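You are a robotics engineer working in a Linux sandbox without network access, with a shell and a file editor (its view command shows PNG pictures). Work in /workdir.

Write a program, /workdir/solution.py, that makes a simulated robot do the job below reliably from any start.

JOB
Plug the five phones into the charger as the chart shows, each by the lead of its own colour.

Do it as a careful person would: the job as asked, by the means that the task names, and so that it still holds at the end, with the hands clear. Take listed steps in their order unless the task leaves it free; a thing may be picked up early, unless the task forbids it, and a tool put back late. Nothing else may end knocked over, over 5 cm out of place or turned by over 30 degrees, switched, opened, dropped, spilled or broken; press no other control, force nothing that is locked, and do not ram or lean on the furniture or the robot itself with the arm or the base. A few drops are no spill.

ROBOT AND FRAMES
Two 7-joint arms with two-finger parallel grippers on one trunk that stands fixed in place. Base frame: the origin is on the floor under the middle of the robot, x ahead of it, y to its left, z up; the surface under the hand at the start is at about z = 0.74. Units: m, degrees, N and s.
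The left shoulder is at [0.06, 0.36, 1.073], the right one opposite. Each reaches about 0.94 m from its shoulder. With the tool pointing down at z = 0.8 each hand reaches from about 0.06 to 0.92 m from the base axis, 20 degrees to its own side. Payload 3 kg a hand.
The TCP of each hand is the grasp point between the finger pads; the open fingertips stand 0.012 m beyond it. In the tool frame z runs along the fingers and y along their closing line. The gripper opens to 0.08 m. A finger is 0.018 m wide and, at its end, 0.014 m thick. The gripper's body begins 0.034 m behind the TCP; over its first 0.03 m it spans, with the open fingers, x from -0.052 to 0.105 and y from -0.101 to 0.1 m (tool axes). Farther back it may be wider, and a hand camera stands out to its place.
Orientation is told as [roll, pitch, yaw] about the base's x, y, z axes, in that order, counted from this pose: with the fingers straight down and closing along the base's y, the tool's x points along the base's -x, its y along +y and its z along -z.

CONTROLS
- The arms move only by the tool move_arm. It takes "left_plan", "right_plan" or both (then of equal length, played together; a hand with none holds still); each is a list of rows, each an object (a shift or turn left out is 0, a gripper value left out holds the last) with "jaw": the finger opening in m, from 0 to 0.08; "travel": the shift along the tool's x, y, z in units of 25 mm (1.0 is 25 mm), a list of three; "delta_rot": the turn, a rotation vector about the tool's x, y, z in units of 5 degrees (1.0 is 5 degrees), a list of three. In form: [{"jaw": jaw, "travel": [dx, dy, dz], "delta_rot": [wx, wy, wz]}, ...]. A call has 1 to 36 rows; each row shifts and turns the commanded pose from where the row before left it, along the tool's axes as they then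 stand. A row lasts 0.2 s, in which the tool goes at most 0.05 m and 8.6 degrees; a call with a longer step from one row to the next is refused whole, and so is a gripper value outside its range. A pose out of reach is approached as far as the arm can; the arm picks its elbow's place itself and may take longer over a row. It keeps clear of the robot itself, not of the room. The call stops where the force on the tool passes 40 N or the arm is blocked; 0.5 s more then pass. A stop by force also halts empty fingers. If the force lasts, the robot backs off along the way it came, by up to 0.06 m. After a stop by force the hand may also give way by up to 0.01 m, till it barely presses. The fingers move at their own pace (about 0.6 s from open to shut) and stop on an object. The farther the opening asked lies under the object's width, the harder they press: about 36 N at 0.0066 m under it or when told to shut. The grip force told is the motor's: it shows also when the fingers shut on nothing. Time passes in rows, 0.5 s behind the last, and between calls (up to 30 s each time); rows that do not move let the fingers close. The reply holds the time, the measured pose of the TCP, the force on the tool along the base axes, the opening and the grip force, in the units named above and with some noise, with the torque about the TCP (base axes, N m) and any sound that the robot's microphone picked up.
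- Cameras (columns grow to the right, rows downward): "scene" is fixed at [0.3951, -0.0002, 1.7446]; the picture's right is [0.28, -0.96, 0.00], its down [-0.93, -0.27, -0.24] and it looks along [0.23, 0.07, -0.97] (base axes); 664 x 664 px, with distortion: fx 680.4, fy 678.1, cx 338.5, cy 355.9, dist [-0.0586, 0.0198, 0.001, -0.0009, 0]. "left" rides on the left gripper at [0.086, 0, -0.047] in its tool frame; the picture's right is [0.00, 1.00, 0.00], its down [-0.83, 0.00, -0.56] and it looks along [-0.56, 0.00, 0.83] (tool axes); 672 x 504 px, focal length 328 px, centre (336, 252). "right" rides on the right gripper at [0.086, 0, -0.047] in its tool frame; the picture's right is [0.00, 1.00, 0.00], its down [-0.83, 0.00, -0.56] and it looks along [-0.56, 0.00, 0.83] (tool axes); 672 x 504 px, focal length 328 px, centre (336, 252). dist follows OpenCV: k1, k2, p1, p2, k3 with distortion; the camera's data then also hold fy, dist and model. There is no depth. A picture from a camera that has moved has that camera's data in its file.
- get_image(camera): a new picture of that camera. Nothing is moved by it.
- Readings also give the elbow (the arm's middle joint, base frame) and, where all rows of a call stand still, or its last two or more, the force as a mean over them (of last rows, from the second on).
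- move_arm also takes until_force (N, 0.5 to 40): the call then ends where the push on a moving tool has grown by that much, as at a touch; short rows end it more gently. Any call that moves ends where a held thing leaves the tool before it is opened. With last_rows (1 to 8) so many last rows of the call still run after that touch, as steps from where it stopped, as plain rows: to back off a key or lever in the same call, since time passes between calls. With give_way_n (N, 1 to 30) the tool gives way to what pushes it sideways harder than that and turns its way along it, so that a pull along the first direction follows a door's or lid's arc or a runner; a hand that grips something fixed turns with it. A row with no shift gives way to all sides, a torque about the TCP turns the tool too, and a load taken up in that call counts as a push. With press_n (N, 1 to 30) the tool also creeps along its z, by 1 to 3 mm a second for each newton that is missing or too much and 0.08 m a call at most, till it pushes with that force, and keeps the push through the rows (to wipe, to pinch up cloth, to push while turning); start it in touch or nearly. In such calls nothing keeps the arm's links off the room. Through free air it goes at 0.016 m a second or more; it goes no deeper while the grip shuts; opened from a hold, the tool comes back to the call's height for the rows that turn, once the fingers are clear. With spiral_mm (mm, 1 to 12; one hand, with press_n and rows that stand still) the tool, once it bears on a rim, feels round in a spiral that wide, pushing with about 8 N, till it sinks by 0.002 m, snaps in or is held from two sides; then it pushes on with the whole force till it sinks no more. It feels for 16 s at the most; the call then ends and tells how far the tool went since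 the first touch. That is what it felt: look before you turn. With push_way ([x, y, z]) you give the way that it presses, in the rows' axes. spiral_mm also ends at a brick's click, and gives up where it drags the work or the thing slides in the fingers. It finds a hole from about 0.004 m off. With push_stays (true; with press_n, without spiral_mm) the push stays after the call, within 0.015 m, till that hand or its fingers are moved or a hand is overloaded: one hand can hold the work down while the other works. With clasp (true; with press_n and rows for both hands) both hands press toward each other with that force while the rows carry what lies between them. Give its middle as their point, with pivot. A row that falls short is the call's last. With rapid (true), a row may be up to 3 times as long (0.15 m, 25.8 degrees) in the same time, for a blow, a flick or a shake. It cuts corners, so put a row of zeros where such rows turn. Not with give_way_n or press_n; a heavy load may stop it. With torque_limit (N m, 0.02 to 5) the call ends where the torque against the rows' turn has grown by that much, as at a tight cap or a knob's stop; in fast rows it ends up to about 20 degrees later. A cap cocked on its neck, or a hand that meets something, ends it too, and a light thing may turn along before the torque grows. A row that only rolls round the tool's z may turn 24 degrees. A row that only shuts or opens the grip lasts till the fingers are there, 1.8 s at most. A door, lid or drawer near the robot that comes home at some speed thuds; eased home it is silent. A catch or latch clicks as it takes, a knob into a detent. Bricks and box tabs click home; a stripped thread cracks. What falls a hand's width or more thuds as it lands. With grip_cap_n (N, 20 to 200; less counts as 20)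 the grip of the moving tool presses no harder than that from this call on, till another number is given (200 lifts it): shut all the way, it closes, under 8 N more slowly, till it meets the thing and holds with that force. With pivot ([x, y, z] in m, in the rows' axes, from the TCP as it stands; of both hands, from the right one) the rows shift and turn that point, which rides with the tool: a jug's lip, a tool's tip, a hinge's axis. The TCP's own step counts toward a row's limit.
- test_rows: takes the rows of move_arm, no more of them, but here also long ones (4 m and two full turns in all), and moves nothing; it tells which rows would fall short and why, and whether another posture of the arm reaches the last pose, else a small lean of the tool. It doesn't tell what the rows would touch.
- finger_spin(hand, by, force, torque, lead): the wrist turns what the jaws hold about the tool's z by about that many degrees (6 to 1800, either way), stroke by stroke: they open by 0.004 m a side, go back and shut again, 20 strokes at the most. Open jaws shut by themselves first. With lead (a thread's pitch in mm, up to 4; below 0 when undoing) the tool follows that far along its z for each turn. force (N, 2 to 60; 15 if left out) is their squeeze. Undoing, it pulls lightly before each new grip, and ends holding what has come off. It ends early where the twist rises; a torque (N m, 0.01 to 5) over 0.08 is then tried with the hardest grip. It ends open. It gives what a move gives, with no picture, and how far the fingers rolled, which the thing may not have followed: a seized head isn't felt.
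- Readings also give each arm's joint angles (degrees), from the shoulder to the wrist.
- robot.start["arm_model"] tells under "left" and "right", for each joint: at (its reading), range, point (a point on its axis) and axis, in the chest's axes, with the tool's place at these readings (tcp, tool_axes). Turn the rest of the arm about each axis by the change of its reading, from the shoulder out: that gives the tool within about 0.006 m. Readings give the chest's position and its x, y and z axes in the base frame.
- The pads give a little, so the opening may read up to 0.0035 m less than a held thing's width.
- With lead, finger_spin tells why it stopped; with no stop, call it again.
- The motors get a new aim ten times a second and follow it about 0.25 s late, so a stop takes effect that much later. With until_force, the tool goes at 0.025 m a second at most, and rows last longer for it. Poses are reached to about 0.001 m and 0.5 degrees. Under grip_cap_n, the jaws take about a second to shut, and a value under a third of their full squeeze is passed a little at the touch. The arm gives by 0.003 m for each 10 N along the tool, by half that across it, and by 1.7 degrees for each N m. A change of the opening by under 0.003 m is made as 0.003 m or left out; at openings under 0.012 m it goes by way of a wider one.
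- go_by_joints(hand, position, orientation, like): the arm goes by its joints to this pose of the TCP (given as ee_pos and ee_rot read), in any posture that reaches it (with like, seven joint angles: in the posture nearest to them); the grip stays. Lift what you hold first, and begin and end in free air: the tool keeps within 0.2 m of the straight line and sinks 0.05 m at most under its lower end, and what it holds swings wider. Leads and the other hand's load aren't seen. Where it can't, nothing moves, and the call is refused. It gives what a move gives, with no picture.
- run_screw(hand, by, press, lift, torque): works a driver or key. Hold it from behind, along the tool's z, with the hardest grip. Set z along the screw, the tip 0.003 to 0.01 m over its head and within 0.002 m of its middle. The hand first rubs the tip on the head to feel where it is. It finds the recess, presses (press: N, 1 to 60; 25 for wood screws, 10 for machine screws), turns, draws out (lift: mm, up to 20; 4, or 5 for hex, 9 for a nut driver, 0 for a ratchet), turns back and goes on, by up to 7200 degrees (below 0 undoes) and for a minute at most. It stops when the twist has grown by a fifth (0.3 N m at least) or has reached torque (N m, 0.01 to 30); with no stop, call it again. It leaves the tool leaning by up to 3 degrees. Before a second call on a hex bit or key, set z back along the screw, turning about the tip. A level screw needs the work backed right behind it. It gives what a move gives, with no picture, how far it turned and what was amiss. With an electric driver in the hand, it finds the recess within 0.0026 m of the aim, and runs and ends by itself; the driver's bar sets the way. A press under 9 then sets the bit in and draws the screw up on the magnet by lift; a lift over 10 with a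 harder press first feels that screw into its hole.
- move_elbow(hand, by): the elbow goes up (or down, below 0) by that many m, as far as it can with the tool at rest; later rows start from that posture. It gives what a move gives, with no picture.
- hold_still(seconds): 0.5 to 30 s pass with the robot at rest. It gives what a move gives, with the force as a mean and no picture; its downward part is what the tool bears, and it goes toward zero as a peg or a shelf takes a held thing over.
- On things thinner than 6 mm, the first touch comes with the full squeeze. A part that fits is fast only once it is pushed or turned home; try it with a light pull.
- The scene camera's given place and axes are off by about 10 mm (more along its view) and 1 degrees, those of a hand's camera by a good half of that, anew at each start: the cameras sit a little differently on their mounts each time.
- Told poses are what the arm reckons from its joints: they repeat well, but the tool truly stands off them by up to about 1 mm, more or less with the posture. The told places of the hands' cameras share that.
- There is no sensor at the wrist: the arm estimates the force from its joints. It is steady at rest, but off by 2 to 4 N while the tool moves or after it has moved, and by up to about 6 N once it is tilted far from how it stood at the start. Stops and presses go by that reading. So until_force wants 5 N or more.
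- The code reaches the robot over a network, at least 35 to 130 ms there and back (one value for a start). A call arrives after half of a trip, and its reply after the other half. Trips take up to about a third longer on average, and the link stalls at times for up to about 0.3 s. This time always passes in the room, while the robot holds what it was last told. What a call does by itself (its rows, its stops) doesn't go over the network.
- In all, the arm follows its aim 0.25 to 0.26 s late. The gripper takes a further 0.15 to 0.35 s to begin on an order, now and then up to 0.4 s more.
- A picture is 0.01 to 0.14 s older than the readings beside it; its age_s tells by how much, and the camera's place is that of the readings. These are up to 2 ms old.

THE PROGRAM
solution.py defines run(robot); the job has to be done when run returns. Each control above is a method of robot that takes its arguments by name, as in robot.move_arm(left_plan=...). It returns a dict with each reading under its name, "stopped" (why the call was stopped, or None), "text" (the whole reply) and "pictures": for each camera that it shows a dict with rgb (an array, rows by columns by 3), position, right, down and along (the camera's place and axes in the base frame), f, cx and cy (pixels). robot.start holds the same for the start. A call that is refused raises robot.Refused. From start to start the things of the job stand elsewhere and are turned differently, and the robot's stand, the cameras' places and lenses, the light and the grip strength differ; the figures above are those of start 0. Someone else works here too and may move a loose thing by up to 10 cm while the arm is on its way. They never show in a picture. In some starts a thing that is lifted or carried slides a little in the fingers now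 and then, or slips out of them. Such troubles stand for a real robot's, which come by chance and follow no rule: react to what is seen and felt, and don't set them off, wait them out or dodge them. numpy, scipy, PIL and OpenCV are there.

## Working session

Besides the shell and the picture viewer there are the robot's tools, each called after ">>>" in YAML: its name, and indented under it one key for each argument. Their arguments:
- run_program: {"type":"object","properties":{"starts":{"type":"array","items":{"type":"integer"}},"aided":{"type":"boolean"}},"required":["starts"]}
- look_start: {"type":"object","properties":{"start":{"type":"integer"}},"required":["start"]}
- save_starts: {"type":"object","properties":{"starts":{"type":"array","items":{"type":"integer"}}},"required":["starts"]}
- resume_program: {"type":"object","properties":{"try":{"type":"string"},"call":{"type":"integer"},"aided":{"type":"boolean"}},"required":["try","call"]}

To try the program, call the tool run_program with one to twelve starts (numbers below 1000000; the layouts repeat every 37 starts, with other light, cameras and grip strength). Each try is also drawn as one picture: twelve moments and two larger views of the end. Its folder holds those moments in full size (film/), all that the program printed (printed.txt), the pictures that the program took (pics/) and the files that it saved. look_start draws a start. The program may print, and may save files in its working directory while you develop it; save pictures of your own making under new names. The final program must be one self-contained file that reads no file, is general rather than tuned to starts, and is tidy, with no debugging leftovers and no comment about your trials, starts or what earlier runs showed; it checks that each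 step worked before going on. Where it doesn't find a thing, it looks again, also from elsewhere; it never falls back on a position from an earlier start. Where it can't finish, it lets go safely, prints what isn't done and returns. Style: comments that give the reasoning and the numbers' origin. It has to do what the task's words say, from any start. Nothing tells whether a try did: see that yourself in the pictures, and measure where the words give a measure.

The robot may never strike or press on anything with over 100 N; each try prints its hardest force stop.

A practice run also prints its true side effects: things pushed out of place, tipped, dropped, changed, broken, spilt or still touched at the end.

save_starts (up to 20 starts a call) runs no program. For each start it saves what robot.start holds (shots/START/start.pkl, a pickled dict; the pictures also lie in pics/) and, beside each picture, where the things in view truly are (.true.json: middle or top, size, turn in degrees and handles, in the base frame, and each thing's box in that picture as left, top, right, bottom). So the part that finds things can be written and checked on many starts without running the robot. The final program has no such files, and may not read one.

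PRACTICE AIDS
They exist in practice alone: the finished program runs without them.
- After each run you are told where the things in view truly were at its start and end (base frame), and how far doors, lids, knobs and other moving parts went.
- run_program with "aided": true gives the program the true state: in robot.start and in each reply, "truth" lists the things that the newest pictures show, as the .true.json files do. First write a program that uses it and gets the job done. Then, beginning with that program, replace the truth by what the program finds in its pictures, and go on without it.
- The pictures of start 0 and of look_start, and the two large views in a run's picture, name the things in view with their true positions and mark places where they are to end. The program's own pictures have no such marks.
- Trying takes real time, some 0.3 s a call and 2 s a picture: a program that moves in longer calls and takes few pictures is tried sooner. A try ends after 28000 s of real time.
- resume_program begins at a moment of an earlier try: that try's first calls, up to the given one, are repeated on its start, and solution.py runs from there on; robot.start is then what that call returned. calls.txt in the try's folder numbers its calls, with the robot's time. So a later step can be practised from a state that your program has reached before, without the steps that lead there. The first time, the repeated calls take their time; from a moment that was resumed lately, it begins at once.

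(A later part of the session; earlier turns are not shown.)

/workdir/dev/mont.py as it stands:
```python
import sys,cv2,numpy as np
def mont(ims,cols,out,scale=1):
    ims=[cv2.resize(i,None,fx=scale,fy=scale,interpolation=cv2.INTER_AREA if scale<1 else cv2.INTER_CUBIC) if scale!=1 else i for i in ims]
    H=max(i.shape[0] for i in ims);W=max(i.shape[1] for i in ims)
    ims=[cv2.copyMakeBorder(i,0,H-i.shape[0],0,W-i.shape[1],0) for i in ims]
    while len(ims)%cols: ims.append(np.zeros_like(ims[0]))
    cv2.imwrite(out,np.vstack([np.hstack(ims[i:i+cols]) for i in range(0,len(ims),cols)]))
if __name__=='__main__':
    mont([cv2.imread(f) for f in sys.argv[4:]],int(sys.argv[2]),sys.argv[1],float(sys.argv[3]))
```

```bash
cd /workdir; cat dev/src/g_arm.py dev/src/h_setup.py; cat dev/t29.py
```

```text
# ---------------------------------------------------------------- the arms

OPEN = 0.08
WRIST_LENGTH = 0.207   # from the TCP back to the wrist's last bend
WRIST_REACH = 0.797    # farthest that point gets from the shoulder with the elbow still bent


class Arm:
    """One arm. Its poses are given in self.frame: at first the base frame, later the
    rack's frame as this arm and its camera reckon it."""

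    def __init__(self, robot, hand):
        self.robot, self.hand, self.side = robot, hand, SIDE[hand]
        self.reply = start = robot.start
        self.shoulder = start["chest position"] + np.dot(start["arm_model"][hand]["point"][0],
                                                         start["chest axes"])
        self.last_joint = start["arm_model"][hand]["range"][-1]
        self.frame = Frame([0, 0, 0])
        self.mount = np.zeros(6)
        self.pad_edges = None
        self.parked = False

    @property
    def tcp(self):
        return self.frame.local(self.reply[self.hand + "_ee_pos"])

    @property
    def axes(self):
        return self.frame.axes.T @ tool_axes(*self.reply[self.hand + "_ee_rot"])

    @property
    def gap(self):
        return self.reply[self.hand + "_finger_gap"]

    def heard(self, sound):
        return any("heard" in line and sound in line for line in self.reply["text"].splitlines())

    def spare_reach(self, tcp, axes):
        """How much farther than this pose the arm could stretch."""
        wrist = self.frame.world(tcp - WRIST_LENGTH * axes[:, 2])
        return WRIST_REACH - np.linalg.norm(wrist - self.shoulder)

    def can_turn(self, place, yaw):
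        """Whether the last joint, which makes up for the arm's own bearing, allows this yaw."""
        joint = bearing(self.frame.world(place) - self.shoulder) - self.frame.yaw - yaw
        return self.last_joint[0] + 15 < joint < self.last_joint[1] - 15

    def play(self, rows, **options):
        """Play rows; returns why the arm stopped early, or None."""
        self.parked = False
        for first in range(0, len(rows), 36):
            plan = {self.hand + "_plan": rows[first:first + 36]}
            self.reply = self.robot.move_arm(**plan, **options)
            if self.reply["stopped"]:
                break
        return self.reply["stopped"]

    def move(self, *poses, step=0.04, jaw=None, rest=1, **options):
        """Go through the poses (tcp, axes) in straight lines, starting from the measured one."""
        tcp, axes = self.tcp, self.axes
        rows = []
        for goal, goal_axes in poses:
            turn = Rotation.from_matrix(axes.T @ goal_axes).as_rotvec(degrees=True)
            count = int(max(np.linalg.norm(goal - tcp) / step, np.linalg.norm(turn) / 7.5)) + 1
            for i in range(count):
                now = axes @ Rotation.from_rotvec(turn * i / count, degrees=True).as_matrix()
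                rows.append({"travel": ((goal - tcp) @ now / count / 0.025).tolist(),
                             "delta_rot": (turn / count / 5).tolist()})
            tcp, axes = goal, goal_axes
        if jaw is not None:
            rows[0]["jaw"] = float(jaw)
        return self.play(rows + [{}] * rest, **options)

    def shift(self, by, **options):
        return self.move((self.tcp + by, self.axes), **options)

    def place(self, tcp, axes, **options):
        """Move to a pose, and correct what the arm falls short of it by over 0.5 mm."""
        for _ in range(3):
            stopped = self.move((tcp, axes), **options)
            if stopped or np.linalg.norm(self.tcp - tcp) < 0.5 * MM:
                break
        return stopped

    def grip(self, opening):
        """Set the opening. A jolt that stops the call halts the fingers too, so it is told again."""
        for _ in range(2):
            if not self.play([{"jaw": float(opening)}, {}, {}]):
                break

    def picture(self):
        picture = self.robot.get_image(camera=self.hand)["pictures"][self.hand]
        turned = {key: picture[key] @ self.frame.axes for key in ("right", "down", "along")}
        return dict(picture, position=self.frame.local(picture["position"]), **turned,
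                    tcp=self.tcp, tool_axes=self.axes, gap=self.gap)

    def look_from(self, tcp, axes, jaw=None):
        """Take a picture from this pose, drawn toward the shoulder as far as the reach asks."""
        tcp = np.array(tcp, float)
        while self.spare_reach(tcp, axes) < 0.01:
            tcp += 0.005 * unit((self.frame.local(self.shoulder) - tcp) * [1, 1, 0])
        self.move((tcp, axes), jaw=jaw, rest=2)
        return View(self.picture(), self.mount)

    def park(self):
        """Out of the other arm's way: high, and before its own shoulder."""
        if not self.parked:
            place = self.frame.local([0.45, 0.42 * self.side, TABLE_Z + 0.26])
            above = np.r_[self.tcp[:2], max(self.tcp[2], place[2] - 0.12)]
            self.move((above, self.axes), (place, self.frame.axes.T @ tool_axes()), rest=0)
            self.parked = True


# ---------------------------------------------------------------- getting to know the place

class Unfinished(Exception):
    """The job cannot be carried on; the message says why."""


def calibrate_on_pads(arm):
    """A first mount for the camera, from the pads seen shut and open against the table."""
    for x, y in ((0.46, 0.20), (0.49, 0.10), (0.46, 0.30), (0.52, 0.25)):
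        arm.move((np.array([x, y * arm.side, TABLE_Z + 0.16]), tool_axes(pitch=22)), jaw=0.0, rest=3)
        shut = arm.picture()
        arm.grip(OPEN)
        found = find_pads([shut, arm.picture()])
        if found:
            arm.mount, arm.pad_edges = found
            return
    raise Unfinished(f"the {arm.hand} camera does not show the finger pads")


def locate_rack(arms):
    """Calibrate both cameras roughly and find the rack, from other poses if need be."""
    for x, y, z in ((0.58, 0.10, 0.25), (0.52, 0.16, 0.31), (0.64, 0.16, 0.31)):
        views = []
        for arm in arms:
            if arm.pad_edges is None:
                calibrate_on_pads(arm)
            views.append(arm.look_from([x, y * arm.side, TABLE_Z + z], tool_axes(pitch=-10)))
            arm.park()
        rack = find_rack(views)
        if rack:
            return rack
    raise Unfinished("the charger and the phones were not found")


def calibrate_on_rack(arm, rack):
    """Fit mount and rack to near views of the sockets, so that what this arm's camera
    and joints get wrong cancels out when it aims at one."""
    # Places of the TCP in the rack's frame (y toward the arm's own side), and its pitch.
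    first = [(-0.10, 0.10, 0.134, -10), (-0.05, 0.23, 0.084, -10), (-0.05, 0.13, 0.084, -10),
             (-0.05, 0.02, 0.084, -10), (-0.10, 0.04, 0.084, -20)]
    more = [(-0.07, 0.06, 0.094, -15), (-0.04, 0.09, 0.104, 0), (-0.07, 0.18, 0.094, -15)]
    pictures = []
    for places in (first, more):
        for x, y, z, pitch in places:
            view = arm.look_from(rack.world([x, y * arm.side, z]), tool_axes(0, pitch, rack.yaw))
            pictures.append(view.picture)
        mount, fitted, agreeing = fit_rack(pictures, arm.pad_edges, arm.mount, rack)
        # Ten unknowns; twelve sightings give twenty-four numbers for them.
        if agreeing >= 12:
            arm.mount, arm.frame = mount, fitted
            return
    raise Unfinished(f"the {arm.hand} camera does not show the sockets")


def learn_sockets(arms):
    """The socket that each plug (colour, kind) belongs in."""
    for x, y, z, pitch in ((-0.02, 0.05, 0.30, -15), (-0.06, 0.10, 0.34, -22), (-0.04, 0.0, 0.25, -25)):
        views = []
        for arm in arms:
            views.append(arm.look_from([x, y * arm.side + 0.02, z], tool_axes(pitch=pitch)))
            arm.park()
        phones = read_phones(views)
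        charts = [chart for chart in map(read_chart, views) if chart]
        if phones and charts and charts[0] == charts[-1]:
            return {(colour, "large" if socket < PORTS else "small"): socket
                    for socket, colour in enumerate(charts[0] + phones)}
    raise Unfinished("the chart or the phones' colours could not be read")
from lib import *
import json,sys,pickle,glob,os,time
TOLD=np.array([[0,1,0],[-0.83,0,-0.56],[-0.56,0,0.83]]).T; TOLD/=np.linalg.norm(TOLD,axis=0)
def views(d,hand='right'):
    st=pickle.load(open(d+'/state.pkl','rb')); fr=Frame(*st['frames'][hand])
    for f in sorted(glob.glob(d+'/pics/*_%s.json'%hand)):
        if int(f.split('/')[-1][:3])<54: continue
        j=json.load(open(f)); pos=fr.local(j['position'])
        if pos[2]<0.14: continue
        pic=dict(j,rgb=cv2.imread(f[:-5]+'.png')[...,::-1],position=pos,**{k:np.array(j[k])@fr.axes for k in('right','down','along')})
        ax=np.column_stack([pic[k] for k in('right','down','along')])@TOLD.T
        pic.update(tool_axes=ax,tcp=pos-ax@[0.086,0,-0.047],gap=0.08)
        yield f[14:-11],View(pic,st['mounts'][hand])
def gained(v,level):
    im=v.rgb.astype(np.float32); mn,mx=im.min(2),im.max(2); g=(mn>0.75*mx)&(mn>40); g[340:]=0
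    w=View(dict(v.picture,rgb=(im*level/np.percentile(mn[g],75)).clip(0,255).astype(np.uint8)),np.zeros(6)); w.position,w.axes=v.position,v.axes
    return w
def table(v):
    if v.position[2]>0.21: return TableMap([v],set(range(10)),(-0.33,-0.42),(-0.01,0.1),MM)
    c=v.on_level([336,200],0.0)[:2]; return TableMap([v],set(range(10)),c-0.1,np.minimum(c+0.1,[-0.01,9]),MM/2)
def show(T): return np.clip(np.dstack([T.bodies['white']]*2+[T.cords['white']])*200+T.seen[...,None]*40+T.others['white'][...,None]*[0,90,0],0,255).astype(np.uint8)[::-1,::-1]
def found(T): return [p for p in T.plugs('white',list(SHAPES)) if p.score>0.45]
if __name__=='__main__':
    ims=[]
    for n,v in views('/workdir/runs/066_start260'):
        T=table(v); print(n,round(v.position[2],2),[(p.kind[0],(p.frame.origin[:2]/MM).round(1).tolist(),round(p.frame.yaw),round(float(p.score),2)) for p in found(T)])
        ims.append(cv2.resize(show(T),(440,300)))
    ims=ims[:1]+ims[4:8]+ims[-4:]
    cv2.imwrite('/workdir/v/a.png',np.vstack([np.hstack(ims[i:i+3]) for i in (0,3,6)]))
```

```bash
cd /workdir; cat dev/src/i_plan.py
```

```text
# ---------------------------------------------------------------- planning a grasp

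# Leaning the fingers ahead draws the hand back from the rack and adds reach; beyond
# 25 degrees the camera would come within 15 mm of the table.
PITCHES = (-10, 0, -18, -25)
BEHIND = 3 * MM        # the fingers behind the body's middle: they stay 4 mm from the rack
SKIM = 1.2 * MM        # the fingertips' height over the table when they take a plug,
HIGH = 4.4 * MM        # when they have to stay above a cord that lies beside it,
LOW = 0.4 * MM         # when they take a cord,
CARRY = 52 * MM        # when they carry a plug: over seated plugs and their cords,
DRAG = 12 * MM         # and when they draw one by its cord: just over the other plugs
NOISE = 8              # mm2 of a map that need not be a thing
# The lowest edges of the hand in tool axes: body, block before it, camera, fingers.
HAND = MM * np.vstack([grid(*edges).reshape(-1, 3) for edges in (
    ([-22, 0, 22], np.linspace(-101, 101, 41), [-35]),
    ([-53, -42, -31], [-18, 0, 18], [-41]),
    ([88], [-17, 0, 17], [-44]), ([106], [-17, 0, 17], [-62]),
    ([-10, 10], np.linspace(-27, 27, 10), [12]), ([-12, 12], [-37, 37], [-20]))])

# frame: on the table under the fingertips, with the tool's yaw. heading: of what is pinched,
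# toward the tongue; width: its width; opening: of the fingers before; tether: how far it may
# be taken from the lead's seated end. cost: 1 is about a move. run_in: how far ahead of
# the frame the fingers come down.
Grasp = namedtuple("Grasp", "arm frame pitch height heading width opening tether cost run_in",
                   defaults=[0.0])
# The ways to pull a cord, in its own axes. A short pull cannot draw another lead tight.
PULLS = np.array([Frame([0, 0, 0], angle).world([-length * MM, 0, 0])
                  for length in (30, 45, 60, 75) for angle in range(-50, 51, 20)])


def tool_pose(frame, pitch, height):
    """The pose that has the fingers' ends over this frame, their lowest edge at this height."""
    axes = tool_axes(0, pitch, frame.yaw)
    # A finger is 18 mm wide and, shut, ends 12.3 mm beyond the TCP.
    ends = frame.origin + (height + 9 * MM * abs(np.sin(np.radians(pitch)))) * UP
    return ends - 12.3 * MM * axes[:, 2], axes


def clears_rack(tcp, axes, seated):
    """Whether the hand keeps 2 mm from the rack and the seated plugs."""
    x, y, z = (tcp + HAND @ axes.T).T
    heights = [PHONE_TOP * ((x > -2 * MM) & (y > RACK_RIGHT - 3 * MM) & (y < RACK_LEFT + 3 * MM)),
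               CHARGER_TOP * ((x > -3 * MM) & (abs(y) < CHARGER_HALF + 5 * MM))]
    heights += [(PORT_Z + 4.5 * MM) * ((x > -0.038) & (abs(y - SOCKETS[socket, 1]) < 0.011))
                for socket in seated]
    height = np.max(heights, axis=0)
    return not np.any((height > 0) & (z < height + 2 * MM))


def way_to_reach(arms, frame, seated, socket=None, pitches=PITCHES):
    """The best arm and pitch that get at this frame, and at the socket too if one is
    given; None if there is none."""
    # From farther round, the shortest turn back would lead through the wrist's stop.
    if abs(frame.yaw) > 165:
        return None
    ways = []
    for rank, pitch in enumerate(pitches):
        poses = [tool_pose(frame, pitch, SKIM)]
        if not clears_rack(*poses[0], seated):
            continue
        if socket is not None:
            poses.append(tool_pose(Frame([-0.01, SOCKETS[socket, 1], 0]), pitch, PORT_Z))
        for arm in arms:
            spare = min(arm.spare_reach(*pose) for pose in poses)
            if spare > 8 * MM and arm.can_turn(frame.origin, frame.yaw):
                ways.append((0.012 * rank - min(spare, 0.04) - 0.01 * spare, arm, pitch))
    return min(ways, key=lambda way: way[0])[1:] if ways else None


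def outline(plug):
    """Points that fill the plug, from its sleeve to the tip of its tongue."""
    length, width, _, tongue = np.array(SHAPES[plug.kind]) / MM
    return plug.frame.world(np.vstack([
        patch((-length / 2, length / 2), (-width / 2, width / 2), 3),
        patch((length / 2, length / 2 + tongue), (2 - width / 2, width / 2 - 2), 3),
        patch((-length / 2 - 8, -length / 2), (-2, 2), 3)]))


def neighbours(socket, seated):
    """The seated plugs that a finger has to pass on the way to this socket."""
    return [other for other in seated if max(socket, other) < PORTS and abs(other - socket) == 1]


def within_tether(places, socket, tether):
    """Whether the fingers can bring what they hold to these places: the cord is long enough,
    and they are clear of the rack and of the table's edge."""
    x = places[..., 0]
    return (np.linalg.norm(places - SOCKETS[socket], axis=-1) < tether) & (x > -0.3) & (x < -0.04)


class Grasps:
    """The ways to take one plug, as a map shows them.

    mate is the socket of the lead's other end, others are the other loose plugs, and tried
    the places where a grasp was tried before."""

    def __init__(self, arms, table, plug, mate, others, seated, tried):
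        self.arms, self.table, self.plug, self.mate = arms, table, plug, mate
        self.seated, self.tried = seated, tried
        self.bodies = np.vstack([np.zeros((0, 3))] + [outline(other) for other in others])
        self.untwisted = next(filter(None, (table.untwisted(plug, other) for other in others)), None)

    def clutter(self, layer, frame, width):
        """What lies on a thing of this width, beside it, and under the fingers (mm2), with
        fingers of 18 by 14 mm and a margin of 1.5 mm; None if they would land on a plug."""
        inner = (width + ROOM) / 2 / MM + 1.5
        x, y, _ = frame.local(self.bodies).T / MM
        if np.any((abs(x) < 10.5) & (abs(y) < inner + 14)):
            return None
        areas = [self.table.area(layer, frame, (-11, 11), across)
                 for across in (width / 2 / MM - 1, inner, inner + 14)]
        return np.diff(areas, prepend=0)

    def risk(self, frame):
        """The cost of a place where grasps have failed, or where the fingers would press on
        a cord within 65 mm of its socket, which may lever its plug out."""
        x, y, _ = frame.world(patch((-10, 10), (-26, 26), 4)).T
        levers = any(np.any((x > -0.065) & (abs(y - SOCKETS[socket, 1]) < 0.006)) for socket in self.seated)
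        return 1.5 * levers + sum(np.linalg.norm(frame.origin - place) < 8 * MM for place in self.tried)

    def tether(self, frame, length):
        """How far from the lead's seated end a point may go that is this length from the plug.
        A seventh of the cord is left for its bends."""
        if self.mate not in self.seated:
            return np.inf
        return max(min(0.85 * (LEAD - length), 0.3), np.linalg.norm(frame.origin - SOCKETS[self.mate]))

    def on_body(self, socket=None):
        """The best grasp on the body, or None. With a socket, one from which the same
        arm can push the plug home."""
        if not self.plug.score:
            return None
        width, heading = SHAPES[self.plug.kind].width, self.plug.frame.yaw
        layer = self.table.in_the_way(self.plug, 0.04)
        # The fingers are 1 mm too thick for the gap to a neighbour in the charger; far back
        # and high up on the plug they rub least. There they have to be nearly upright.
        narrow = socket is not None and neighbours(socket, self.seated)
        holds = [(BEHIND, PITCHES, 0.3 if narrow else 0.0), (9 * MM, PITCHES[:2], 0.1)]
        # The closing fingers turn a plug by 10 degrees; that can keep the hand off the rack.
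        turns = [(0, 0.0), (-10 * np.sign(heading), 0.15)]
        if socket is None:
            holds.append((-5 * MM, PITCHES, 0.2))
            turns.append((-180 * np.sign(heading), 0.3))
        elif len(narrow) == 2:
            holds.pop(0)
        grasps = []
        for (behind, pitches, worse), (turn, skew) in itertools.product(holds, turns):
            frame = Frame(self.plug.frame.world([-behind, 0, 0]), heading + turn)
            clutter = self.clutter(layer, frame, width)
            way = clutter is not None and way_to_reach(self.arms, frame, self.seated, socket, pitches)
            # A cord on the plug would be caught between plug and palm, and be carried along.
            if not way or socket is not None and clutter[0] > NOISE:
                continue
            over, beside, under = clutter
            cost = worse + skew + 1.5 * (over > NOISE) + beside / 200 + under / 600 + self.risk(frame)
            height = HIGH if narrow or beside + under > NOISE else SKIM
            grasps.append(Grasp(way[0], frame, way[1], height, frame.yaw - 180 * round(turn / 180),
                                width, width + ROOM, self.tether(frame, 0.0), cost))
        return min(grasps, key=lambda grasp: grasp.cost, default=None)

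    def from_the_front(self):
        """A grasp on a body that another plug lies against, or None. The fingers come down
        before it and slide back along its sides, which pushes the other one off."""
        frame, width = self.plug.frame, SHAPES[self.plug.kind].width
        if not self.plug.score or self.clutter(self.table.seen, frame, width) is not None:
            return None
        for run_in in np.arange(10, 51, 5) * MM:
            landing = Frame(frame.world([run_in, 0, 0]), frame.yaw)
            clutter = self.clutter(self.table.in_the_way(self.plug, 0.04), landing, width)
            way = clutter is not None and way_to_reach(self.arms, landing, self.seated)
            if way and way_to_reach(way[:1], frame, self.seated, pitches=way[1:]):
                cost = 0.5 + 6 * run_in + clutter.sum() / 200 + self.risk(landing) + self.risk(frame)
                return Grasp(way[0], frame, way[1], HIGH if clutter.sum() > NOISE else SKIM, frame.yaw,
                             width, width + ROOM, self.tether(frame, 0.0), cost, run_in)
        return None

    def on_cord(self):
        """The best grasp on the cord, near the plug and well away from other cords, or None."""
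        best, cord = None, self.table.follow_cord(self.plug)
        for rank, along in enumerate(cord[:45]):
            length = 0.026 + rank * STEP
            # The farther from the plug the cord is taken, the less surely the plug follows.
            least = 0.35 + 6 * length
            if best and best.cost < least:
                break
            tether = self.tether(along, length)
            if not within_tether(along.world(PULLS), self.mate, tether).any():
                continue
            layer = self.table.in_the_way(self.plug, length)
            yaw = wrap(2 * along.yaw) / 2
            bend = abs(wrap(cord[max(rank - 2, 0)].yaw - cord[:rank + 3][-1].yaw))
            # Taken askew, the cord bends between the fingers, and the hand keeps off the rack.
            for skew in (skew for skew in (0, 18, 36) if skew <= abs(yaw) + 5):
                frame = Frame(along.origin, yaw - skew * np.sign(yaw))
                span = CORD + 18 * MM * np.tan(np.radians(skew))
                clutter = self.clutter(layer, frame, span + 2 * MM)
                if clutter is None or clutter[0] + clutter[1] > NOISE / 2:
                    continue
                way = way_to_reach(self.arms, frame, self.seated, pitches=sorted(PITCHES, key=abs))
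                cost = least + skew / 120 + (bend / 80) ** 2 + clutter[2] / 30 + self.risk(frame)
                seen = self.table.at(self.table.seen, frame.origin) > 0.5
                if way and seen and not (best and best.cost < cost):
                    best = Grasp(way[0], frame, way[1], LOW, along.yaw, CORD, span + ROOM, tether, cost)
        return best

    def to_move(self):
        """The best grasp that is good enough to bring the plug to a better place, or None."""
        body = self.on_body() or self.from_the_front()
        # A pull on a twisted cord draws the twist tight, and drags both plugs.
        cord = None if body and self.untwisted else self.on_cord()
        return min(filter(None, (body, cord)), key=lambda grasp: grasp.cost, default=None)

    def to_untwist(self):
        """The grasp with which a twist can be undone, or None."""
        grasp = self.untwisted and self.to_move
        # 20 mm short of its place, the plug is still across the other one.
        reaches = grasp and within_tether(self.untwisted.origin, self.mate, grasp.tether + 0.02)
        return grasp if reaches and grasp.width > CORD else None

    def to_insert(self, socket):
        """The best grasp to push the plug home with; None if it had better be moved first."""
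        grasp = self.on_body(socket)
        return grasp if grasp and grasp.cost < self.to_move.cost + 1 else None


# ---------------------------------------------------------------- planning the order

def cover(places, start, end):
    """How likely (0 to 1) a plug at each of these places is to have a cord in its way that
    leaves the rack at y = start, and whose other end is at y = end."""
    # A lead hangs in a parabola about 0.19 m deep; this is its first half.
    share = np.linspace(0, 1, 30)
    course = np.column_stack([-0.02 - 0.17 * share, start + (end - start) / 2 * (1 - np.sqrt(1 - share))])
    off = np.linalg.norm(np.asarray(places)[..., None, :2] - course, axis=-1).min(axis=-1)
    # The open fingers take up 26 mm to each side, and a cord lies some 15 mm off that line.
    return np.exp(-(off / 0.04) ** 2)


def swept(y, start, end):
    """How likely a plug at y is to be dragged along by a cord that goes from start to end."""
    return 0.8 * ((y - start) * (y - end) < 0)


def fenced_off(y, ends, loop):
    """Whether a lead that hangs between the two y of loop parts a plug at y from both ends
    of its own lead. Lifted back over that lead, the plug's cord would be hooked round it."""
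    plug, goal, mate = ((own - loop[0]) * (own - loop[1]) < 0 for own in (y, *ends))
    return (plug != goal) & (plug != mate)


def cornered(places):
    """How near (0 to 1) to the rack these places are. There the hand cannot turn, and the
    cords of seated plugs hang in the air."""
    return np.clip((places[..., 0] + 0.1) / 0.04, 0, 1)


def off_goal(goal, places):
    """The cost of these places for a plug that is to go to this frame: 1 at 30 mm from it."""
    return (np.linalg.norm(places - goal.origin, axis=-1) / 0.03) ** 2 + cornered(places)


class Order:
    """What each order of plugging costs: the loose plugs that cords would sweep or cover.

    places are those of the loose plugs, by their sockets; mates pairs the sockets of each lead."""

    def __init__(self, places, mates):
        self.places, self.mates = places, mates
        self.threats = functools.cache(self.threats)
        self.best = functools.cache(self.best)

    def hazard(self, own, places, socket, last):
        """How likely the plug for the socket own is to suffer at these places when the given
        socket is plugged; last tells that the other end of that lead is in by then."""
        mate, goal = self.mates[socket], SOCKETS[socket, 1]
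        start, end = (self.places.get(its, SOCKETS[its])[1] for its in (socket, mate))
        end = SOCKETS[mate, 1] if last else end
        y = places[..., 1]
        # Cords that cross drag each other: on its way to the charger, one may shift plugs 70 mm off.
        on_the_way = (y > min(start, goal) - 0.07) & (y < max(start, goal) + 0.07)
        shifted = (socket < PORTS) * cornered(places) * on_the_way
        hindered = np.max([swept(y, start, goal), cover(places, goal, end),
                           last * cover(places, end, goal), 0.5 * shifted], axis=0)
        hooked = last * fenced_off(y, SOCKETS[[own, self.mates[own]], 1], (goal, end))
        return (1 + cornered(places)) * hindered + hooked

    def threats(self, socket, last):
        threats = {own: float(self.hazard(own, place, socket, last)) for own, place in self.places.items()}
        threats.pop(socket, None)
        if self.mates[socket] in threats:
            # The lead's other end goes along with the cord, unless the rack is in its way.
            place, goal = self.places[self.mates[socket]], SOCKETS[socket, 1]
            threats[self.mates[socket]] = float(cornered(place) * cover(place, goal, goal))
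        return threats

    def threatened(self, socket, seated):
        """The hazard for each plug that is still loose when this socket is plugged."""
        threats = self.threats(socket, self.mates[socket] in seated)
        return {own: hazard for own, hazard in threats.items() if own not in seated}

    def cost(self, socket, seated):
        """The cost of the best order that goes on with this socket."""
        # Carrying one end of a lead pushes its loose end toward the rack. It is hardest to
        # get back from under the charger's close cords, so the phones come first.
        early = (socket < PORTS) * sum(phone not in seated for phone in range(PORTS, len(SOCKETS)))
        wedged = len(neighbours(socket, seated)) == 2
        return (sum(self.threatened(socket, seated).values()) + 0.5 * early + 0.8 * wedged
                + self.best(seated | {socket})[0])

    def best(self, seated):
        """The cost of the best order from here on, and its first socket."""
        return min(((self.cost(socket, seated), socket) for socket in self.mates if socket not in seated),
                   default=(0.0, None))

    def exposure(self, own, socket, seated, places):
        """What it costs if the plug for the socket own waits at each of these places, in
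        the best order that goes on with the given socket."""
        mate, goal = SOCKETS[[self.mates[own], own], 1]
        worst = cover(places, mate, mate)
        while socket != own:
            if socket != self.mates[own]:
                worst = np.maximum(worst, self.hazard(own, places, socket, self.mates[socket] in seated))
            seated = seated | {socket}
            socket = self.best(seated)[1]
        # From there its own cord will sweep the plugs that are left, and may cross itself.
        y = places[:, 1]
        harm = sum(swept(self.places[other][1], y, goal) for other in self.threatened(own, seated))
        return worst + harm + 0.3 * swept(mate, y, goal) + 0.4 * cornered(places)


def free_spot(arms, table, plug, grasp, socket, mate, seated, exposure):
    """Where the fingers are to put down what they hold, so that the plug lies free, has
    little exposure (a function of places) and can be taken to its socket by one arm.
    None if the fingers can reach no place."""
    layer = table.in_the_way(plug, 0.25)
    if grasp.width == CORD:
        # The plug follows a pull on its cord by as much.
        places = plug.frame.world(PULLS)
    else:
        # Nearer to the rack the hand has no room; farther off, the cord would hang off the table.
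        places = grid(np.arange(-0.2, -0.055, 0.01), np.arange(-0.28, 0.42, 0.01), [0.0]).reshape(-1, 3)
        places = places[abs(np.linalg.norm(places - plug.frame.origin, axis=1) - 0.135) < 0.115]
    root = ([plug.frame] + table.follow_cord(plug)[:18])[-1].world([-0.02, 0, 0])
    spots = []
    for place, risk in zip(places, exposure(places)):
        shift = plug.frame.local(place)
        # The cord is springy: the plug swings with the line from a point farther down it.
        swing = wrap(bearing(place - root) - bearing(plug.frame.origin - root))
        spot = Frame(place, wrap(plug.frame.yaw + np.clip(swing, -45, 45)))
        # Things count three times on the plug's own place, and once where the fingers go.
        clutter = sum(table.area(layer, spot, (-15 - margin, 20 + margin), 15 + margin)
                      for margin in (0, 8, 18))
        cost = clutter / 300 + 4 * np.linalg.norm(shift) + 1.5 * risk + max(abs(spot.yaw) - 30, 0) / 100
        if grasp.width == CORD:
            goal = Frame(Frame(grasp.frame.origin, grasp.heading).world(shift), grasp.frame.yaw)
        else:
            spot = Frame(place, np.clip(spot.yaw, -25, 25))
            turn = np.clip(spot.yaw - grasp.heading, -110, 110)
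            # From a bend narrower than 70 mm the plug springs ahead and outward when it is let go.
            aside = place[1] - SOCKETS[mate, 1]
            spring = (mate in seated and abs(aside) < 0.07) * np.array([15, 9 * np.sign(aside), 0]) * MM
            goal = Frame(spot.world(plug.frame.local(grasp.frame.origin)) - spring, grasp.frame.yaw + turn)
        if within_tether(goal.origin, mate, grasp.tether):
            spots.append((cost, spot, goal))
    reachable = []
    for _, spot, goal in sorted(spots, key=lambda entry: entry[0]):
        if way_to_reach([grasp.arm], goal, seated, pitches=[grasp.pitch]):
            # It may end 12 mm ahead of that place, and turned by 15 degrees.
            if all(way_to_reach(arms, Frame(spot.origin + [0.012, 0, 0], spot.yaw + turn), seated, socket)
                   for turn in (-15, 15)):
                return goal
            reachable.append(goal)
    return reachable[0] if reachable else None
```

```bash
cd /workdir; cat dev/src/j_job.py
```

```text
# ---------------------------------------------------------------- the job

# Moves with one plug. Each crossing in a braid of cords takes up to three to undo, and
# the last six are kept for laying the plug straight and putting it in.
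MAX_TRIES = 24
# A socket takes the tongue from 1.5 mm and 5 degrees off. These aims are tried in turn (degrees
# nose up, mm left, mm up). A plug whose sleeve lay on a cord is held 6 degrees nose down;
# sideways the fingers centre it, so its height is the next thing in doubt.
SEARCH = ((0, 0, 0), (6, 0, 1), (0, 0, 2), (0, 0, -2), (0, 1.5, 0), (0, -1.5, 0))
# Where the hands look at the table from (x, y of the left and right one, z, pitch): first
# from over the leads, and if that shows nothing to do, from elsewhere.
SURVEYS = ((-0.14, 0.20, -0.13, 0.22, 14), (-0.20, 0.30, -0.22, 0.24, 14), (-0.12, 0.13, -0.17, 0.17, 5))
# A move: a plug, a grasp on it, whether it is to go in now, and the exposure of places for it.
Move = namedtuple("Move", "plug grasp due exposure")


def at_socket(socket, tip, pitch):
    """The pose in which the held plug's tip, given in the tool's axes, is at the socket's mouth."""
    axes = tool_axes(0, pitch, 0)
    return SOCKETS[socket] - axes @ tip, axes


def holds(grasp):
    """Whether the opening fits what is meant to be held. The pads give by 1 to 3 mm;
    a wider gap has another cord in it."""
    # Fingers that come from the front may push the plug back, and get its tongue, 5 mm narrower.
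    narrowest = grasp.width - (5 * MM if grasp.run_in else 0)
    return narrowest - 3.3 * MM < grasp.arm.gap < grasp.width - 0.2 * MM


def sits_level(grasp, tip):
    """Whether a large plug that is held before the charger still sits in the fingers as it
    was taken. Its front edge then shows within 1.5 mm of its place; a turn of 5 degrees in
    the fingers shifts it by 1.7 mm."""
    arm, shape = grasp.arm, SHAPES["large"]
    view = View(arm.picture(), arm.mount)
    edge = arm.tcp + arm.axes @ (tip + [-shape.tongue, 0, shape.height / 2] @ tool_axes(0, grasp.pitch, 0))
    around = grid([0.0], np.arange(-5, 5.1, 0.5), np.arange(-2.5, 2.1, 0.25))[0] * MM
    light = np.median(lookup(view.rgb.max(axis=2).astype(np.float32), view.project(edge + around)), axis=0)
    # Even in the hand's shadow a plug is one and a half times as bright as the black charger.
    return light[:5].min() > 1.4 * light[12:].min()


class Job:
    """The work on the ten plugs, one move at a time, each after a new look at the table."""

    def __init__(self, arms, sockets):
        self.arms, self.sockets = arms, sockets
        self.mates = {socket: sockets[colour, "small" if kind == "large" else "large"]
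                      for (colour, kind), socket in sockets.items()}
        self.seated = set()
        self.tries = dict.fromkeys(self.mates, 0)
        self.failures = dict.fromkeys(self.mates, 0)
        self.tried = []
        self.held = None
        self.table = None
        self.plugs = {}

    def left_over(self):
        return ", ".join(" ".join(key) for key, socket in self.sockets.items() if socket not in self.seated)

    def clear_for(self, arm):
        for other in self.arms:
            if other is not arm:
                other.park()

    # ------------------------------------------------------------ looking

    def loose_kinds(self, colour):
        return [kind for kind in SHAPES if self.sockets[colour, kind] not in self.seated]

    def survey(self, x, left, right, z, pitch):
        """Look at the whole table with both hands; note which plugs are in and where the rest lie."""
        # The hand that is at work gets out of the way first.
        views = [arm.look_from([x, left if arm.side > 0 else right, z], tool_axes(pitch=pitch), OPEN)
                 for arm in sorted(self.arms, key=lambda arm: arm.parked)]
        for (colour, kind), socket in self.sockets.items():
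            if socket in self.seated and is_plugged(views, socket, colour, kind) is False:
                log("not plugged", colour, kind)
                print(f"The {kind} {colour} plug has come out again.")
                self.seated.remove(socket)
        self.table = TableMap(views, self.seated, (-0.33, -0.42), (0.0, 0.50), MM)
        self.plugs = {}
        for colour in COLOURS:
            wanted = self.loose_kinds(colour)
            for plug in self.table.plugs(colour, wanted) if wanted else []:
                if plug.score > 0.5 and wanted:
                    # From this far the size may be mistaken; the near look settles it.
                    kind = plug.kind if plug.kind in wanted else wanted[0]
                    wanted.remove(kind)
                    self.plugs[colour, kind] = plug._replace(kind=kind)
            if len(wanted) == 1:
                self.find_by_cord(colour, wanted[0])
        snap(self, views)

    def find_by_cord(self, colour, kind):
        """Note where the cord of a hidden plug ends."""
        found = [plug for plug in self.plugs.values() if plug.colour == colour]
        # A seated end's cord hangs in the air, so a slanting view shifts it sideways.
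        lane = SOCKETS[self.mates[self.sockets[colour, kind]], 1] + np.arange(-25, 26, 2) * MM
        starts = [sleeve(found[0])] if found else [Frame([-0.02, y, 0]) for y in lane]
        plug = self.table.far_end(colour, kind, starts)
        if plug:
            self.plugs[colour, kind] = plug

    def look_closely(self, arm, plug, around):
        """The plug and the table round it from 0.18 m above."""
        yaw = np.clip(around.yaw, -45, 45)
        centre = (plug.frame.origin + around.origin) / 2
        spot, half = Frame(centre, yaw), 0.10 + np.abs(plug.frame.origin - centre)[:2]
        for ahead, height, pitch in ((0.04, 0.115, 15), (0.0, 0.14, 5)):
            # Where the arm cannot get over the plug, the camera has to look farther ahead.
            while pitch > -10 and arm.spare_reach(spot.world([ahead, 0, height]),
                                                  tool_axes(0, pitch, yaw)) < 0.01:
                pitch, ahead = pitch - 5, ahead - 0.008
            view = arm.look_from(spot.world([ahead, 0, height]), tool_axes(0, pitch, yaw), OPEN)
            table = TableMap([view], self.seated, centre[:2] - half, centre[:2] + half, MM / 2)
            for near in table.plugs(plug.colour, self.loose_kinds(plug.colour)):
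                log("  near", near.kind, near.frame.origin[:2], near.frame.yaw, near.score, "pitch", pitch)
                if (distance(near.frame, plug.frame) < 0.025
                        and near.score > np.clip(plug.score - 0.05, 0.6, 0.75)):
                    return near, table
        # Its cord may be seen all the same.
        return plug._replace(score=0.0), table

    # ------------------------------------------------------------ choosing

    def grasps(self, plug, table, arms):
        others = [other for other in self.plugs.values() if distance(other.frame, plug.frame) > 8 * MM]
        mate = self.mates[self.sockets[plug.colour, plug.kind]]
        return Grasps(arms, table, plug, mate, others, self.seated, self.tried)

    def choose(self):
        """The best next move, or None if there is none."""
        loose = {self.sockets[key]: plug for key, plug in self.plugs.items()}
        order = Order({socket: plug.frame.origin for socket, plug in loose.items()}, self.mates)
        seated = frozenset(self.seated)
        grasps = {socket: self.grasps(plug, self.table, self.arms) for socket, plug in loose.items()}
        # A twist is undone first of all, by laying the upper plug across the other.
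        for socket, plug in loose.items():
            grasp = grasps[socket].to_untwist()
            if grasp and self.tries[socket] < MAX_TRIES - 6:
                return Move(plug, grasp, False, functools.partial(off_goal, grasps[socket].untwisted))
        at_rack = {socket: cornered(plug.frame.origin) for socket, plug in loose.items()}
        moves = []
        for socket, plug in loose.items():
            # A plug that two moves have not brought to safety is left, unless it is at the rack.
            threatened = [other for other, hazard in order.threatened(socket, seated).items()
                          if hazard > 0.55 and self.tries[other] < 2 + 5 * at_rack[other]]
            direct = grasps[socket].to_insert(socket)
            # Either this plug goes in or is laid better, or one that is in its way is taken away.
            if direct:
                harm = sum(1.5 + 3 * at_rack[other] for other in threatened)
                offers = [(socket, direct, harm, True)]
                offers += [(other, grasps[other].to_move, 0.1, False) for other in threatened]
            else:
                offers = [(socket, grasps[socket].to_move, 0.0, not threatened)]
                offers += [(other, grasps[other].to_move, 0.6, False) for other in loose
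                           if other != socket and distance(loose[other].frame, plug.frame) < 0.04]
            for own, grasp, cost, due in offers:
                if grasp and self.tries[own] < MAX_TRIES:
                    cost += order.cost(socket, seated) + grasp.cost + 0.2 * self.tries[own]
                    exposure = functools.partial(order.exposure, own, socket, seated)
                    moves.append((cost, Move(loose[own], grasp, due, exposure)))
        return min(moves, key=lambda entry: entry[0])[1] if moves else None

    # ------------------------------------------------------------ handling

    def take(self, grasp, flatten):
        """Pinch the thing, and with flatten press it level on the table; True if the opening
        then tells that the fingers hold it."""
        arm = grasp.arm
        tcp, axes = tool_pose(grasp.frame, grasp.pitch, grasp.height)
        run_in = grasp.run_in * grasp.frame.axes[:, 0]
        arm.move((tcp + run_in + CARRY * UP, axes), jaw=grasp.opening, rest=2)
        stopped = arm.move((tcp + run_in + 12 * MM * UP, axes), step=0.005, until_force=12)
        stopped = stopped or arm.move((tcp + run_in, axes), step=0.002, until_force=12)
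        log("  down", (arm.tcp - tcp) / MM, stopped and "TOUCH")
        # On a cord the fingers stop 4 mm up, and still get hold of a plug's upper half.
        if stopped and grasp.height + arm.tcp[2] - tcp[2] > HIGH + MM:
            return False
        if grasp.run_in:
            arm.shift(-run_in, step=0.003, until_force=8)
        self.held = grasp
        arm.grip(0.0)
        log("  gap", arm.gap)
        if flatten and grasp.height == HIGH and holds(grasp):
            arm.play([{}] * 10, press_n=12)
            log("  levelled", (arm.tcp - tcp) / MM, arm.gap)
        return holds(grasp)

    def let_go(self, arm, aside=0.0, room=ROOM):
        """Open the fingers by no more than is needed, and draw them straight up."""
        arm.shift([0, aside, 0], jaw=arm.gap + room, rest=5)
        self.held = None
        arm.shift(15 * MM * UP, step=0.003, rest=0)
        arm.move((np.r_[arm.tcp[:2], 0.1], arm.axes), step=0.02, rest=0)

    def lift(self, plug, grasp):
        """Raise what is held, drawing it back from the rack and from under any cord on its tongue."""
        arm = grasp.arm
        if grasp.width == CORD:
            return arm.shift(DRAG * UP, step=0.006, rest=0)
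        nose = outline(plug)[:, 0].max()
        back = Frame([min(0.0, -0.03 - nose), 0, 0], grasp.heading).world([-0.008, 0, 0])
        tcp = arm.tcp + back
        return arm.move((tcp + 0.3 * CARRY * UP, arm.axes), (tcp + (CARRY - grasp.height) * UP, arm.axes),
                        step=0.012, rest=0)

    def carry_aside(self, plug, grasp, exposure):
        """Bring the lifted plug over a place where it is easy to take, or else back over its own."""
        arm, socket = grasp.arm, self.sockets[plug.colour, plug.kind]
        goal = free_spot(self.arms, self.table, plug, grasp, socket, self.mates[socket],
                         self.seated, exposure) or grasp.frame
        log("  put down at", goal.origin[:2], goal.yaw)
        tcp, axes = tool_pose(goal, grasp.pitch, grasp.height + MM)
        # A free lead follows with hardly any force; 12 N is well above the reading's error of
        # 2 to 6 N, and tells that the cord has snagged or come taut.
        arm.move((np.r_[tcp[:2], arm.tcp[2]], axes), step=0.012, until_force=12)
        log("  carried", (arm.tcp - tcp)[:2] / MM, arm.reply["stopped"])

    def set_down(self, grasp):
        """Lower what is held, wherever the hand is, and let go of it."""
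        arm = grasp.arm
        if holds(grasp):
            height = tool_pose(grasp.frame, grasp.pitch, grasp.height + MM)[0][2]
            arm.move((np.r_[arm.tcp[:2], height], arm.axes), step=0.004, until_force=8)
        self.let_go(arm)

    def approach(self, arm, touch, axes, offsets):
        """Bring the tongue to 4 mm before the socket. The hand goes in a little to one
        side, lest a finger catch on the back of a neighbour."""
        for offset in offsets:
            near = touch + np.array([-4, offset, 0]) * MM
            if arm.place(near - [0.01, 0, 0], axes, step=0.005):
                return False
            # Stopped this near, it is the tongue that has touched.
            if not arm.move((near, axes), step=0.002, until_force=8) or arm.tcp[0] > touch[0] - 6 * MM:
                return True
            log("  caught", (arm.tcp - touch) / MM)
        return False

    def fit_to_push(self, grasp, socket, tip):
        """Whether the plug is still held, and level: pushed askew against the charger, it would
        tip over in the fingers and kink its cord. As the light may be at fault, every fourth
        try with a plug does without the picture."""
        if socket < PORTS and self.failures[socket] % 4 < 3 and not sits_level(grasp, tip):
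            log("  VETO")
            return False
        return holds(grasp)

    def push_home(self, grasp, socket, tip, away):
        """Push straight till the plug snaps in; if it stands on the rim, aim a little otherwise."""
        arm = grasp.arm
        for tilt, y, z in SEARCH:
            touch, axes = at_socket(socket, tip, grasp.pitch - tilt)
            aim = touch + np.array([0, y + 0.7 * away, z]) * MM
            arm.move((aim - [4 * MM, 0, 0], axes), step=0.001, rest=2)
            if not self.fit_to_push(grasp, socket, tip):
                break
            # The catch takes 16 N, and a finger may rub on a neighbour. The arm gives 1 mm for
            # 4.5 N and stops late, which even at this pace adds 6 N to the limit.
            arm.move((aim + [0.019, 0, 0], axes), step=0.001, rest=0, until_force=25)
            log("  pushed", tilt, y, z, (arm.tcp - touch) / MM, arm.heard("snap"))
            if arm.heard("snap") and not arm.heard("pop"):
                return True
            # A tongue is 9 mm long at most; gone farther without a snap, the plug has slid in the fingers.
            slid = arm.tcp[0] - touch[0] > 10 * MM
            arm.move((np.r_[aim[0] - 4 * MM, arm.tcp[1:]], axes), step=0.003)
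            if slid:
                break
        return False

    def insert(self, plug, grasp, tip):
        """Carry the lifted plug to its socket and push it home; True if it snapped in.
        tip is the end of its tongue in the tool's axes."""
        arm, socket = grasp.arm, self.sockets[plug.colour, plug.kind]
        touch, axes = at_socket(socket, tip, grasp.pitch)
        above = np.array([touch[0] - 0.014, touch[1], max(arm.tcp[2], touch[2] + 0.015)])
        beside = neighbours(socket, self.seated)
        away = sum(other - socket for other in beside)
        if arm.move((above, axes), step=0.02):
            return False
        offsets = [3 * away, 5 * away] if away else [0, 1, -1] if beside else [0]
        if self.approach(arm, touch, axes, offsets) and self.push_home(grasp, socket, tip, away):
            self.seated.add(socket)
            self.let_go(arm, MM * away, 3 * MM if beside else ROOM)
            return True
        arm.move((np.r_[above[0], arm.tcp[1:]], arm.axes), (above, axes), step=0.005)
        return False

    def make_room(self, arm, socket):
        """Ease the neighbours of an empty port aside by 2 mm, with the backs of the
        fingers, so that the fingers can pass them with the plug."""
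        tcp, axes = tool_pose(Frame([-0.027, SOCKETS[socket, 1], 0]), -10, PORT_Z - 5 * MM)
        arm.move((tcp + 0.04 * UP, axes), jaw=0.006, rest=4)
        if not arm.move((tcp, axes), step=0.003, until_force=8):
            arm.grip(0.022)
            log("  spread", arm.gap)
            arm.grip(0.012)
        arm.move((tcp + 0.06 * UP, axes), step=0.01, rest=0)

    def handle(self, plug, grasp, due, exposure):
        """One move: put the plug in if that is due and can be done, or else lay it elsewhere."""
        arm, socket = grasp.arm, self.sockets[plug.colour, plug.kind]
        self.tries[socket] += 1
        self.clear_for(arm)
        if neighbours(socket, self.seated):
            due = due and grasp.width > CORD
            if due:
                self.make_room(arm, socket)
        near, table = self.look_closely(arm, plug, grasp.frame)
        if near.kind != plug.kind:
            # The near look is the better judge; but a large plug has to wait for its turn.
            socket, due = self.mates[socket], near.kind == "small"
        plug = near
        grasps = self.grasps(plug, table, [arm])
        direct = grasps.to_insert(socket) if due else None
        if not (direct or grasps.to_move):
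            self.tried.append(grasp.frame.origin)
            return
        grasp = direct or grasps.to_move
        log("  grasp", bool(direct), grasp.frame.origin[:2], grasp.frame.yaw - plug.frame.yaw, grasp.pitch, grasp.height / MM, grasp.width, grasp.cost)
        self.tried.append(grasp.frame.origin)
        # A large plug that would not go in may have had its tail held up by a bent cord.
        # Nothing else is pressed on the table, as that can squeeze a plug out of the fingers.
        if not self.take(grasp, flatten=direct and socket < PORTS and self.failures[socket]):
            print(f"The fingers did not get hold of the {plug.kind} {plug.colour} plug.")
            self.let_go(arm)
            return
        # The fingers have centred the plug; along and in height it is where it lay.
        shape = SHAPES[plug.kind]
        middle = plug.frame.origin + shape.height / 2 * UP
        tongue = (shape.length / 2 + shape.tongue) * grasp.frame.axes[:, 0]
        tip = (middle + tongue - arm.tcp) @ arm.axes * [1, 0, 1]
        if not self.lift(plug, grasp):
            if direct:
                if self.insert(plug, grasp, tip):
                    return
                self.failures[socket] += 1
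                print(f"The {plug.kind} {plug.colour} plug did not go in, and has to be taken anew.")
            if holds(grasp):
                self.carry_aside(plug, grasp, exposure)
        if not holds(grasp):
            print(f"The {plug.kind} {plug.colour} plug has slipped in the fingers, or out of them.")
        self.set_down(grasp)

    def press_home(self, socket):
        """Straighten a seated plug and press it in once more, since fingers and cords that
        passed it may have left it askew or 2 mm out. Returns how far the fingers got with
        that; if they feel no plug, it is noted as loose."""
        # A phone's plug is pinched by its body. In the charger there is no room for that: the
        # fingers close round the 6.5 mm sleeve, and press on the shoulders at half their height.
        x, opening, pinch = (-0.038, 0.022, 0.007) if socket < PORTS else (-0.018, 0.034, 0.0)
        tcp, axes = tool_pose(Frame([x, SOCKETS[socket, 1], 0]), -10, PORT_Z - 2.5 * MM)
        arm = max(self.arms, key=lambda arm: arm.spare_reach(tcp, axes))
        self.clear_for(arm)
        arm.move((tcp + 0.04 * UP, axes), jaw=opening, rest=3)
        if not arm.move((tcp, axes), step=0.004, until_force=8):
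            arm.grip(pinch)
            if arm.gap > CORD:
                arm.move((tcp + [0.012, 0, 0], axes), step=0.001, rest=0, until_force=18)
                log("  pressed", socket, (arm.tcp - tcp) / MM, arm.heard("snap"))
        # The shoulders of a plug that is home stop the fingers after 6 mm.
        depth = arm.tcp[0] - tcp[0]
        if arm.gap < CORD or depth > 9.5 * MM:
            self.seated.remove(socket)
        self.let_go(arm, room=4 * MM)
        return depth

    def press_all(self):
        """Press all plugs home from right to left, and the charger's again while one is wedged."""
        sockets = np.argsort(SOCKETS[:, 1]).tolist()
        for _ in range(3):
            depths = {socket: self.press_home(socket) for socket in sockets}
            sockets = [socket for socket in sockets if socket < PORTS]
            # Straight plugs stop the fingers alike, within 0.8 mm, and one that is wedged askew
            # over 1 mm earlier. The fingers free it sideways when they let go of its neighbour.
            wedged = min(sockets, key=depths.get)
            if self.left_over() or depths[wedged] > np.median([depths[own] for own in sockets]) - 0.9 * MM:
                return
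        print(f"The plug in port {wedged + 1} may be left askew.")

    def work(self):
        """Go on until all plugs are in, have been pressed home, and are seen to be in."""
        misses, pressed = 0, False
        while misses < len(SURVEYS):
            self.survey(*SURVEYS[misses])
            if len(self.seated) < len(SOCKETS):
                move = self.choose()
                misses, pressed = 0 if move else misses + 1, False
                if move:
                    log(move[0].colour, move[0].kind, move[0].frame.origin[:2], move[0].frame.yaw, move[1].arm.hand, move[2], move[1].width, move[1].cost)
                    self.handle(*move)
            elif pressed:
                return
            else:
                self.press_all()
                pressed = True
        raise Unfinished("no loose plug can be seen and taken")


def run(robot):
    arms = [Arm(robot, hand) for hand in SIDE]
    job = None
    try:
        for arm in arms:
            arm.park()
        rack = locate_rack(arms)
        for arm in arms:
            calibrate_on_rack(arm, rack)
            arm.park()
        job = Job(arms, learn_sockets(arms))
        job.work()
        print("All five phones are plugged in as the chart shows.")
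    except (Unfinished, robot.Refused) as trouble:
        print(f"Not done: {trouble}. Plugs that are not in: {job.left_over() if job else 'all'}.")
        if job and job.held:
            job.set_down(job.held)
    for arm in arms:
        arm.park()
    finish(job)
```

```bash
cd /workdir; ls runs/066_start257 | head -60; python3 dev/lg.py -q runs/066_start257 | cut -c1-260
```

```text
calls.txt
film
film.png
log.txt
map00.png
map01.png
map02.png
map03.png
map04.png
map05.png
map06.png
map07.png
map08.png
map09.png
map10.png
map11.png
map12.png
map13.png
map14.png
map15.png
map16.png
map17.png
map18.png
map19.png
map20.png
map21.png
map22.png
map23.png
pics
places.pkl
printed.txt
solution.py
state.pkl
066_start257: rS | bS | #2 wL -55,-218,-26 R WAIT MOVE p-10 ->-113,-179,-19 [carried [0.337 0.147] None] | wS | #4 rL -150,178,-29 L WAIT MOVE p-10 high c0.5 ->-208,260,-11 [carried [-0.01 -0.47] None] | yS | #6 yL -88,122,-29 L WAIT MOVE p-10 ->-168,180,-16 [
```

```bash
cd /workdir; python3 dev/lg.py -q runs/066_start257; cat runs/066_start257/printed.txt | tail -20; python3 dev/mont.py v/a.png 2 0.8 runs/066_start257/map12.png runs/066_start257/map13.png runs/066_start257/map14.png runs/066_start257/map23.png; ls runs/066_start257/pics | tail; ls runs/066_start257/film
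```

```text
066_start257: rS | bS | #2 wL -55,-218,-26 R WAIT MOVE p-10 ->-113,-179,-19 [carried [0.337 0.147] None] | wS | #4 rL -150,178,-29 L WAIT MOVE p-10 high c0.5 ->-208,260,-11 [carried [-0.01 -0.47] None] | yS | #6 yL -88,122,-29 L WAIT MOVE p-10 ->-168,180,-16 [carried [0.8  0.59] None] | gS | #8 wL -83,-168,-4 R WAIT MOVE p-10 ->-128,-189,-7 [carried [ 0.96 -0.56] None] | bL | gL | #11 yL -154,164,-36 R [spread 0.022] D p-10 high OK9 | #12 wL -106,-170,11 R [spread 0.0213] D p-10 high OK10 | #13 rL -177,155,-63 L cord MOVE p-10 high c0.2 ->-183,241,-25 [carried [ 3.45 -1.43] None] [POP] [POP] [not plugged yellow large] [not plugged yellow small] | yS | #15 yL -89,97,-40 R [spread 0.0205] D p-10 high gap17.5 | #16 yL -89,97,-39 R [spread 0.0213] D p-10 high c1.1 gap17.5 | #17 yL -89,97,-39 L [spread 0.0209] MOVE p-10 c0.2 gap17.9 | #18 yL -89,97,-38 L cord MOVE p-10 c1.2 gap17.9 | #19 yL -89,97,-38 L cord MOVEcord@-110,115 p0 c0.8 gap1.5 ->-140,109,-39 [carried [ 0.447 -0.348] None] | #20 yL -116,92,-37 R [spread 0.0209] D p-10 high OK11 | #21 rL -176,216,-70 L [spread 0.0217] D p-10 high OK10 | #22 9:-0 8:-1 4:5 3:5 2:5 1:5 0:6 7:-0 6:0 5:0 | #23
The large yellow plug has come out again.
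The small yellow plug has come out again.
The fingers did not get hold of the large yellow plug.
The fingers did not get hold of the large yellow plug.
The fingers did not get hold of the large yellow plug.
The fingers did not get hold of the large yellow plug.
All five phones are plugged in as the chart shows.
MB 312 moves 22 {0: 3, 2: 8, 3: 3, 6: 2}
549_left.json
549_left.png
555_left.json
555_left.png
558_right.json
558_right.png
634_left.json
634_left.png
636_right.json
636_right.png
00_0s.png
01_40s.png
02_83s.png
03_124s.png
04_180s.png
05_256s.png
06_400s.png
07_556s.png
08_725s.png
09_851s.png
10_997s.png
11_1109s.png
```

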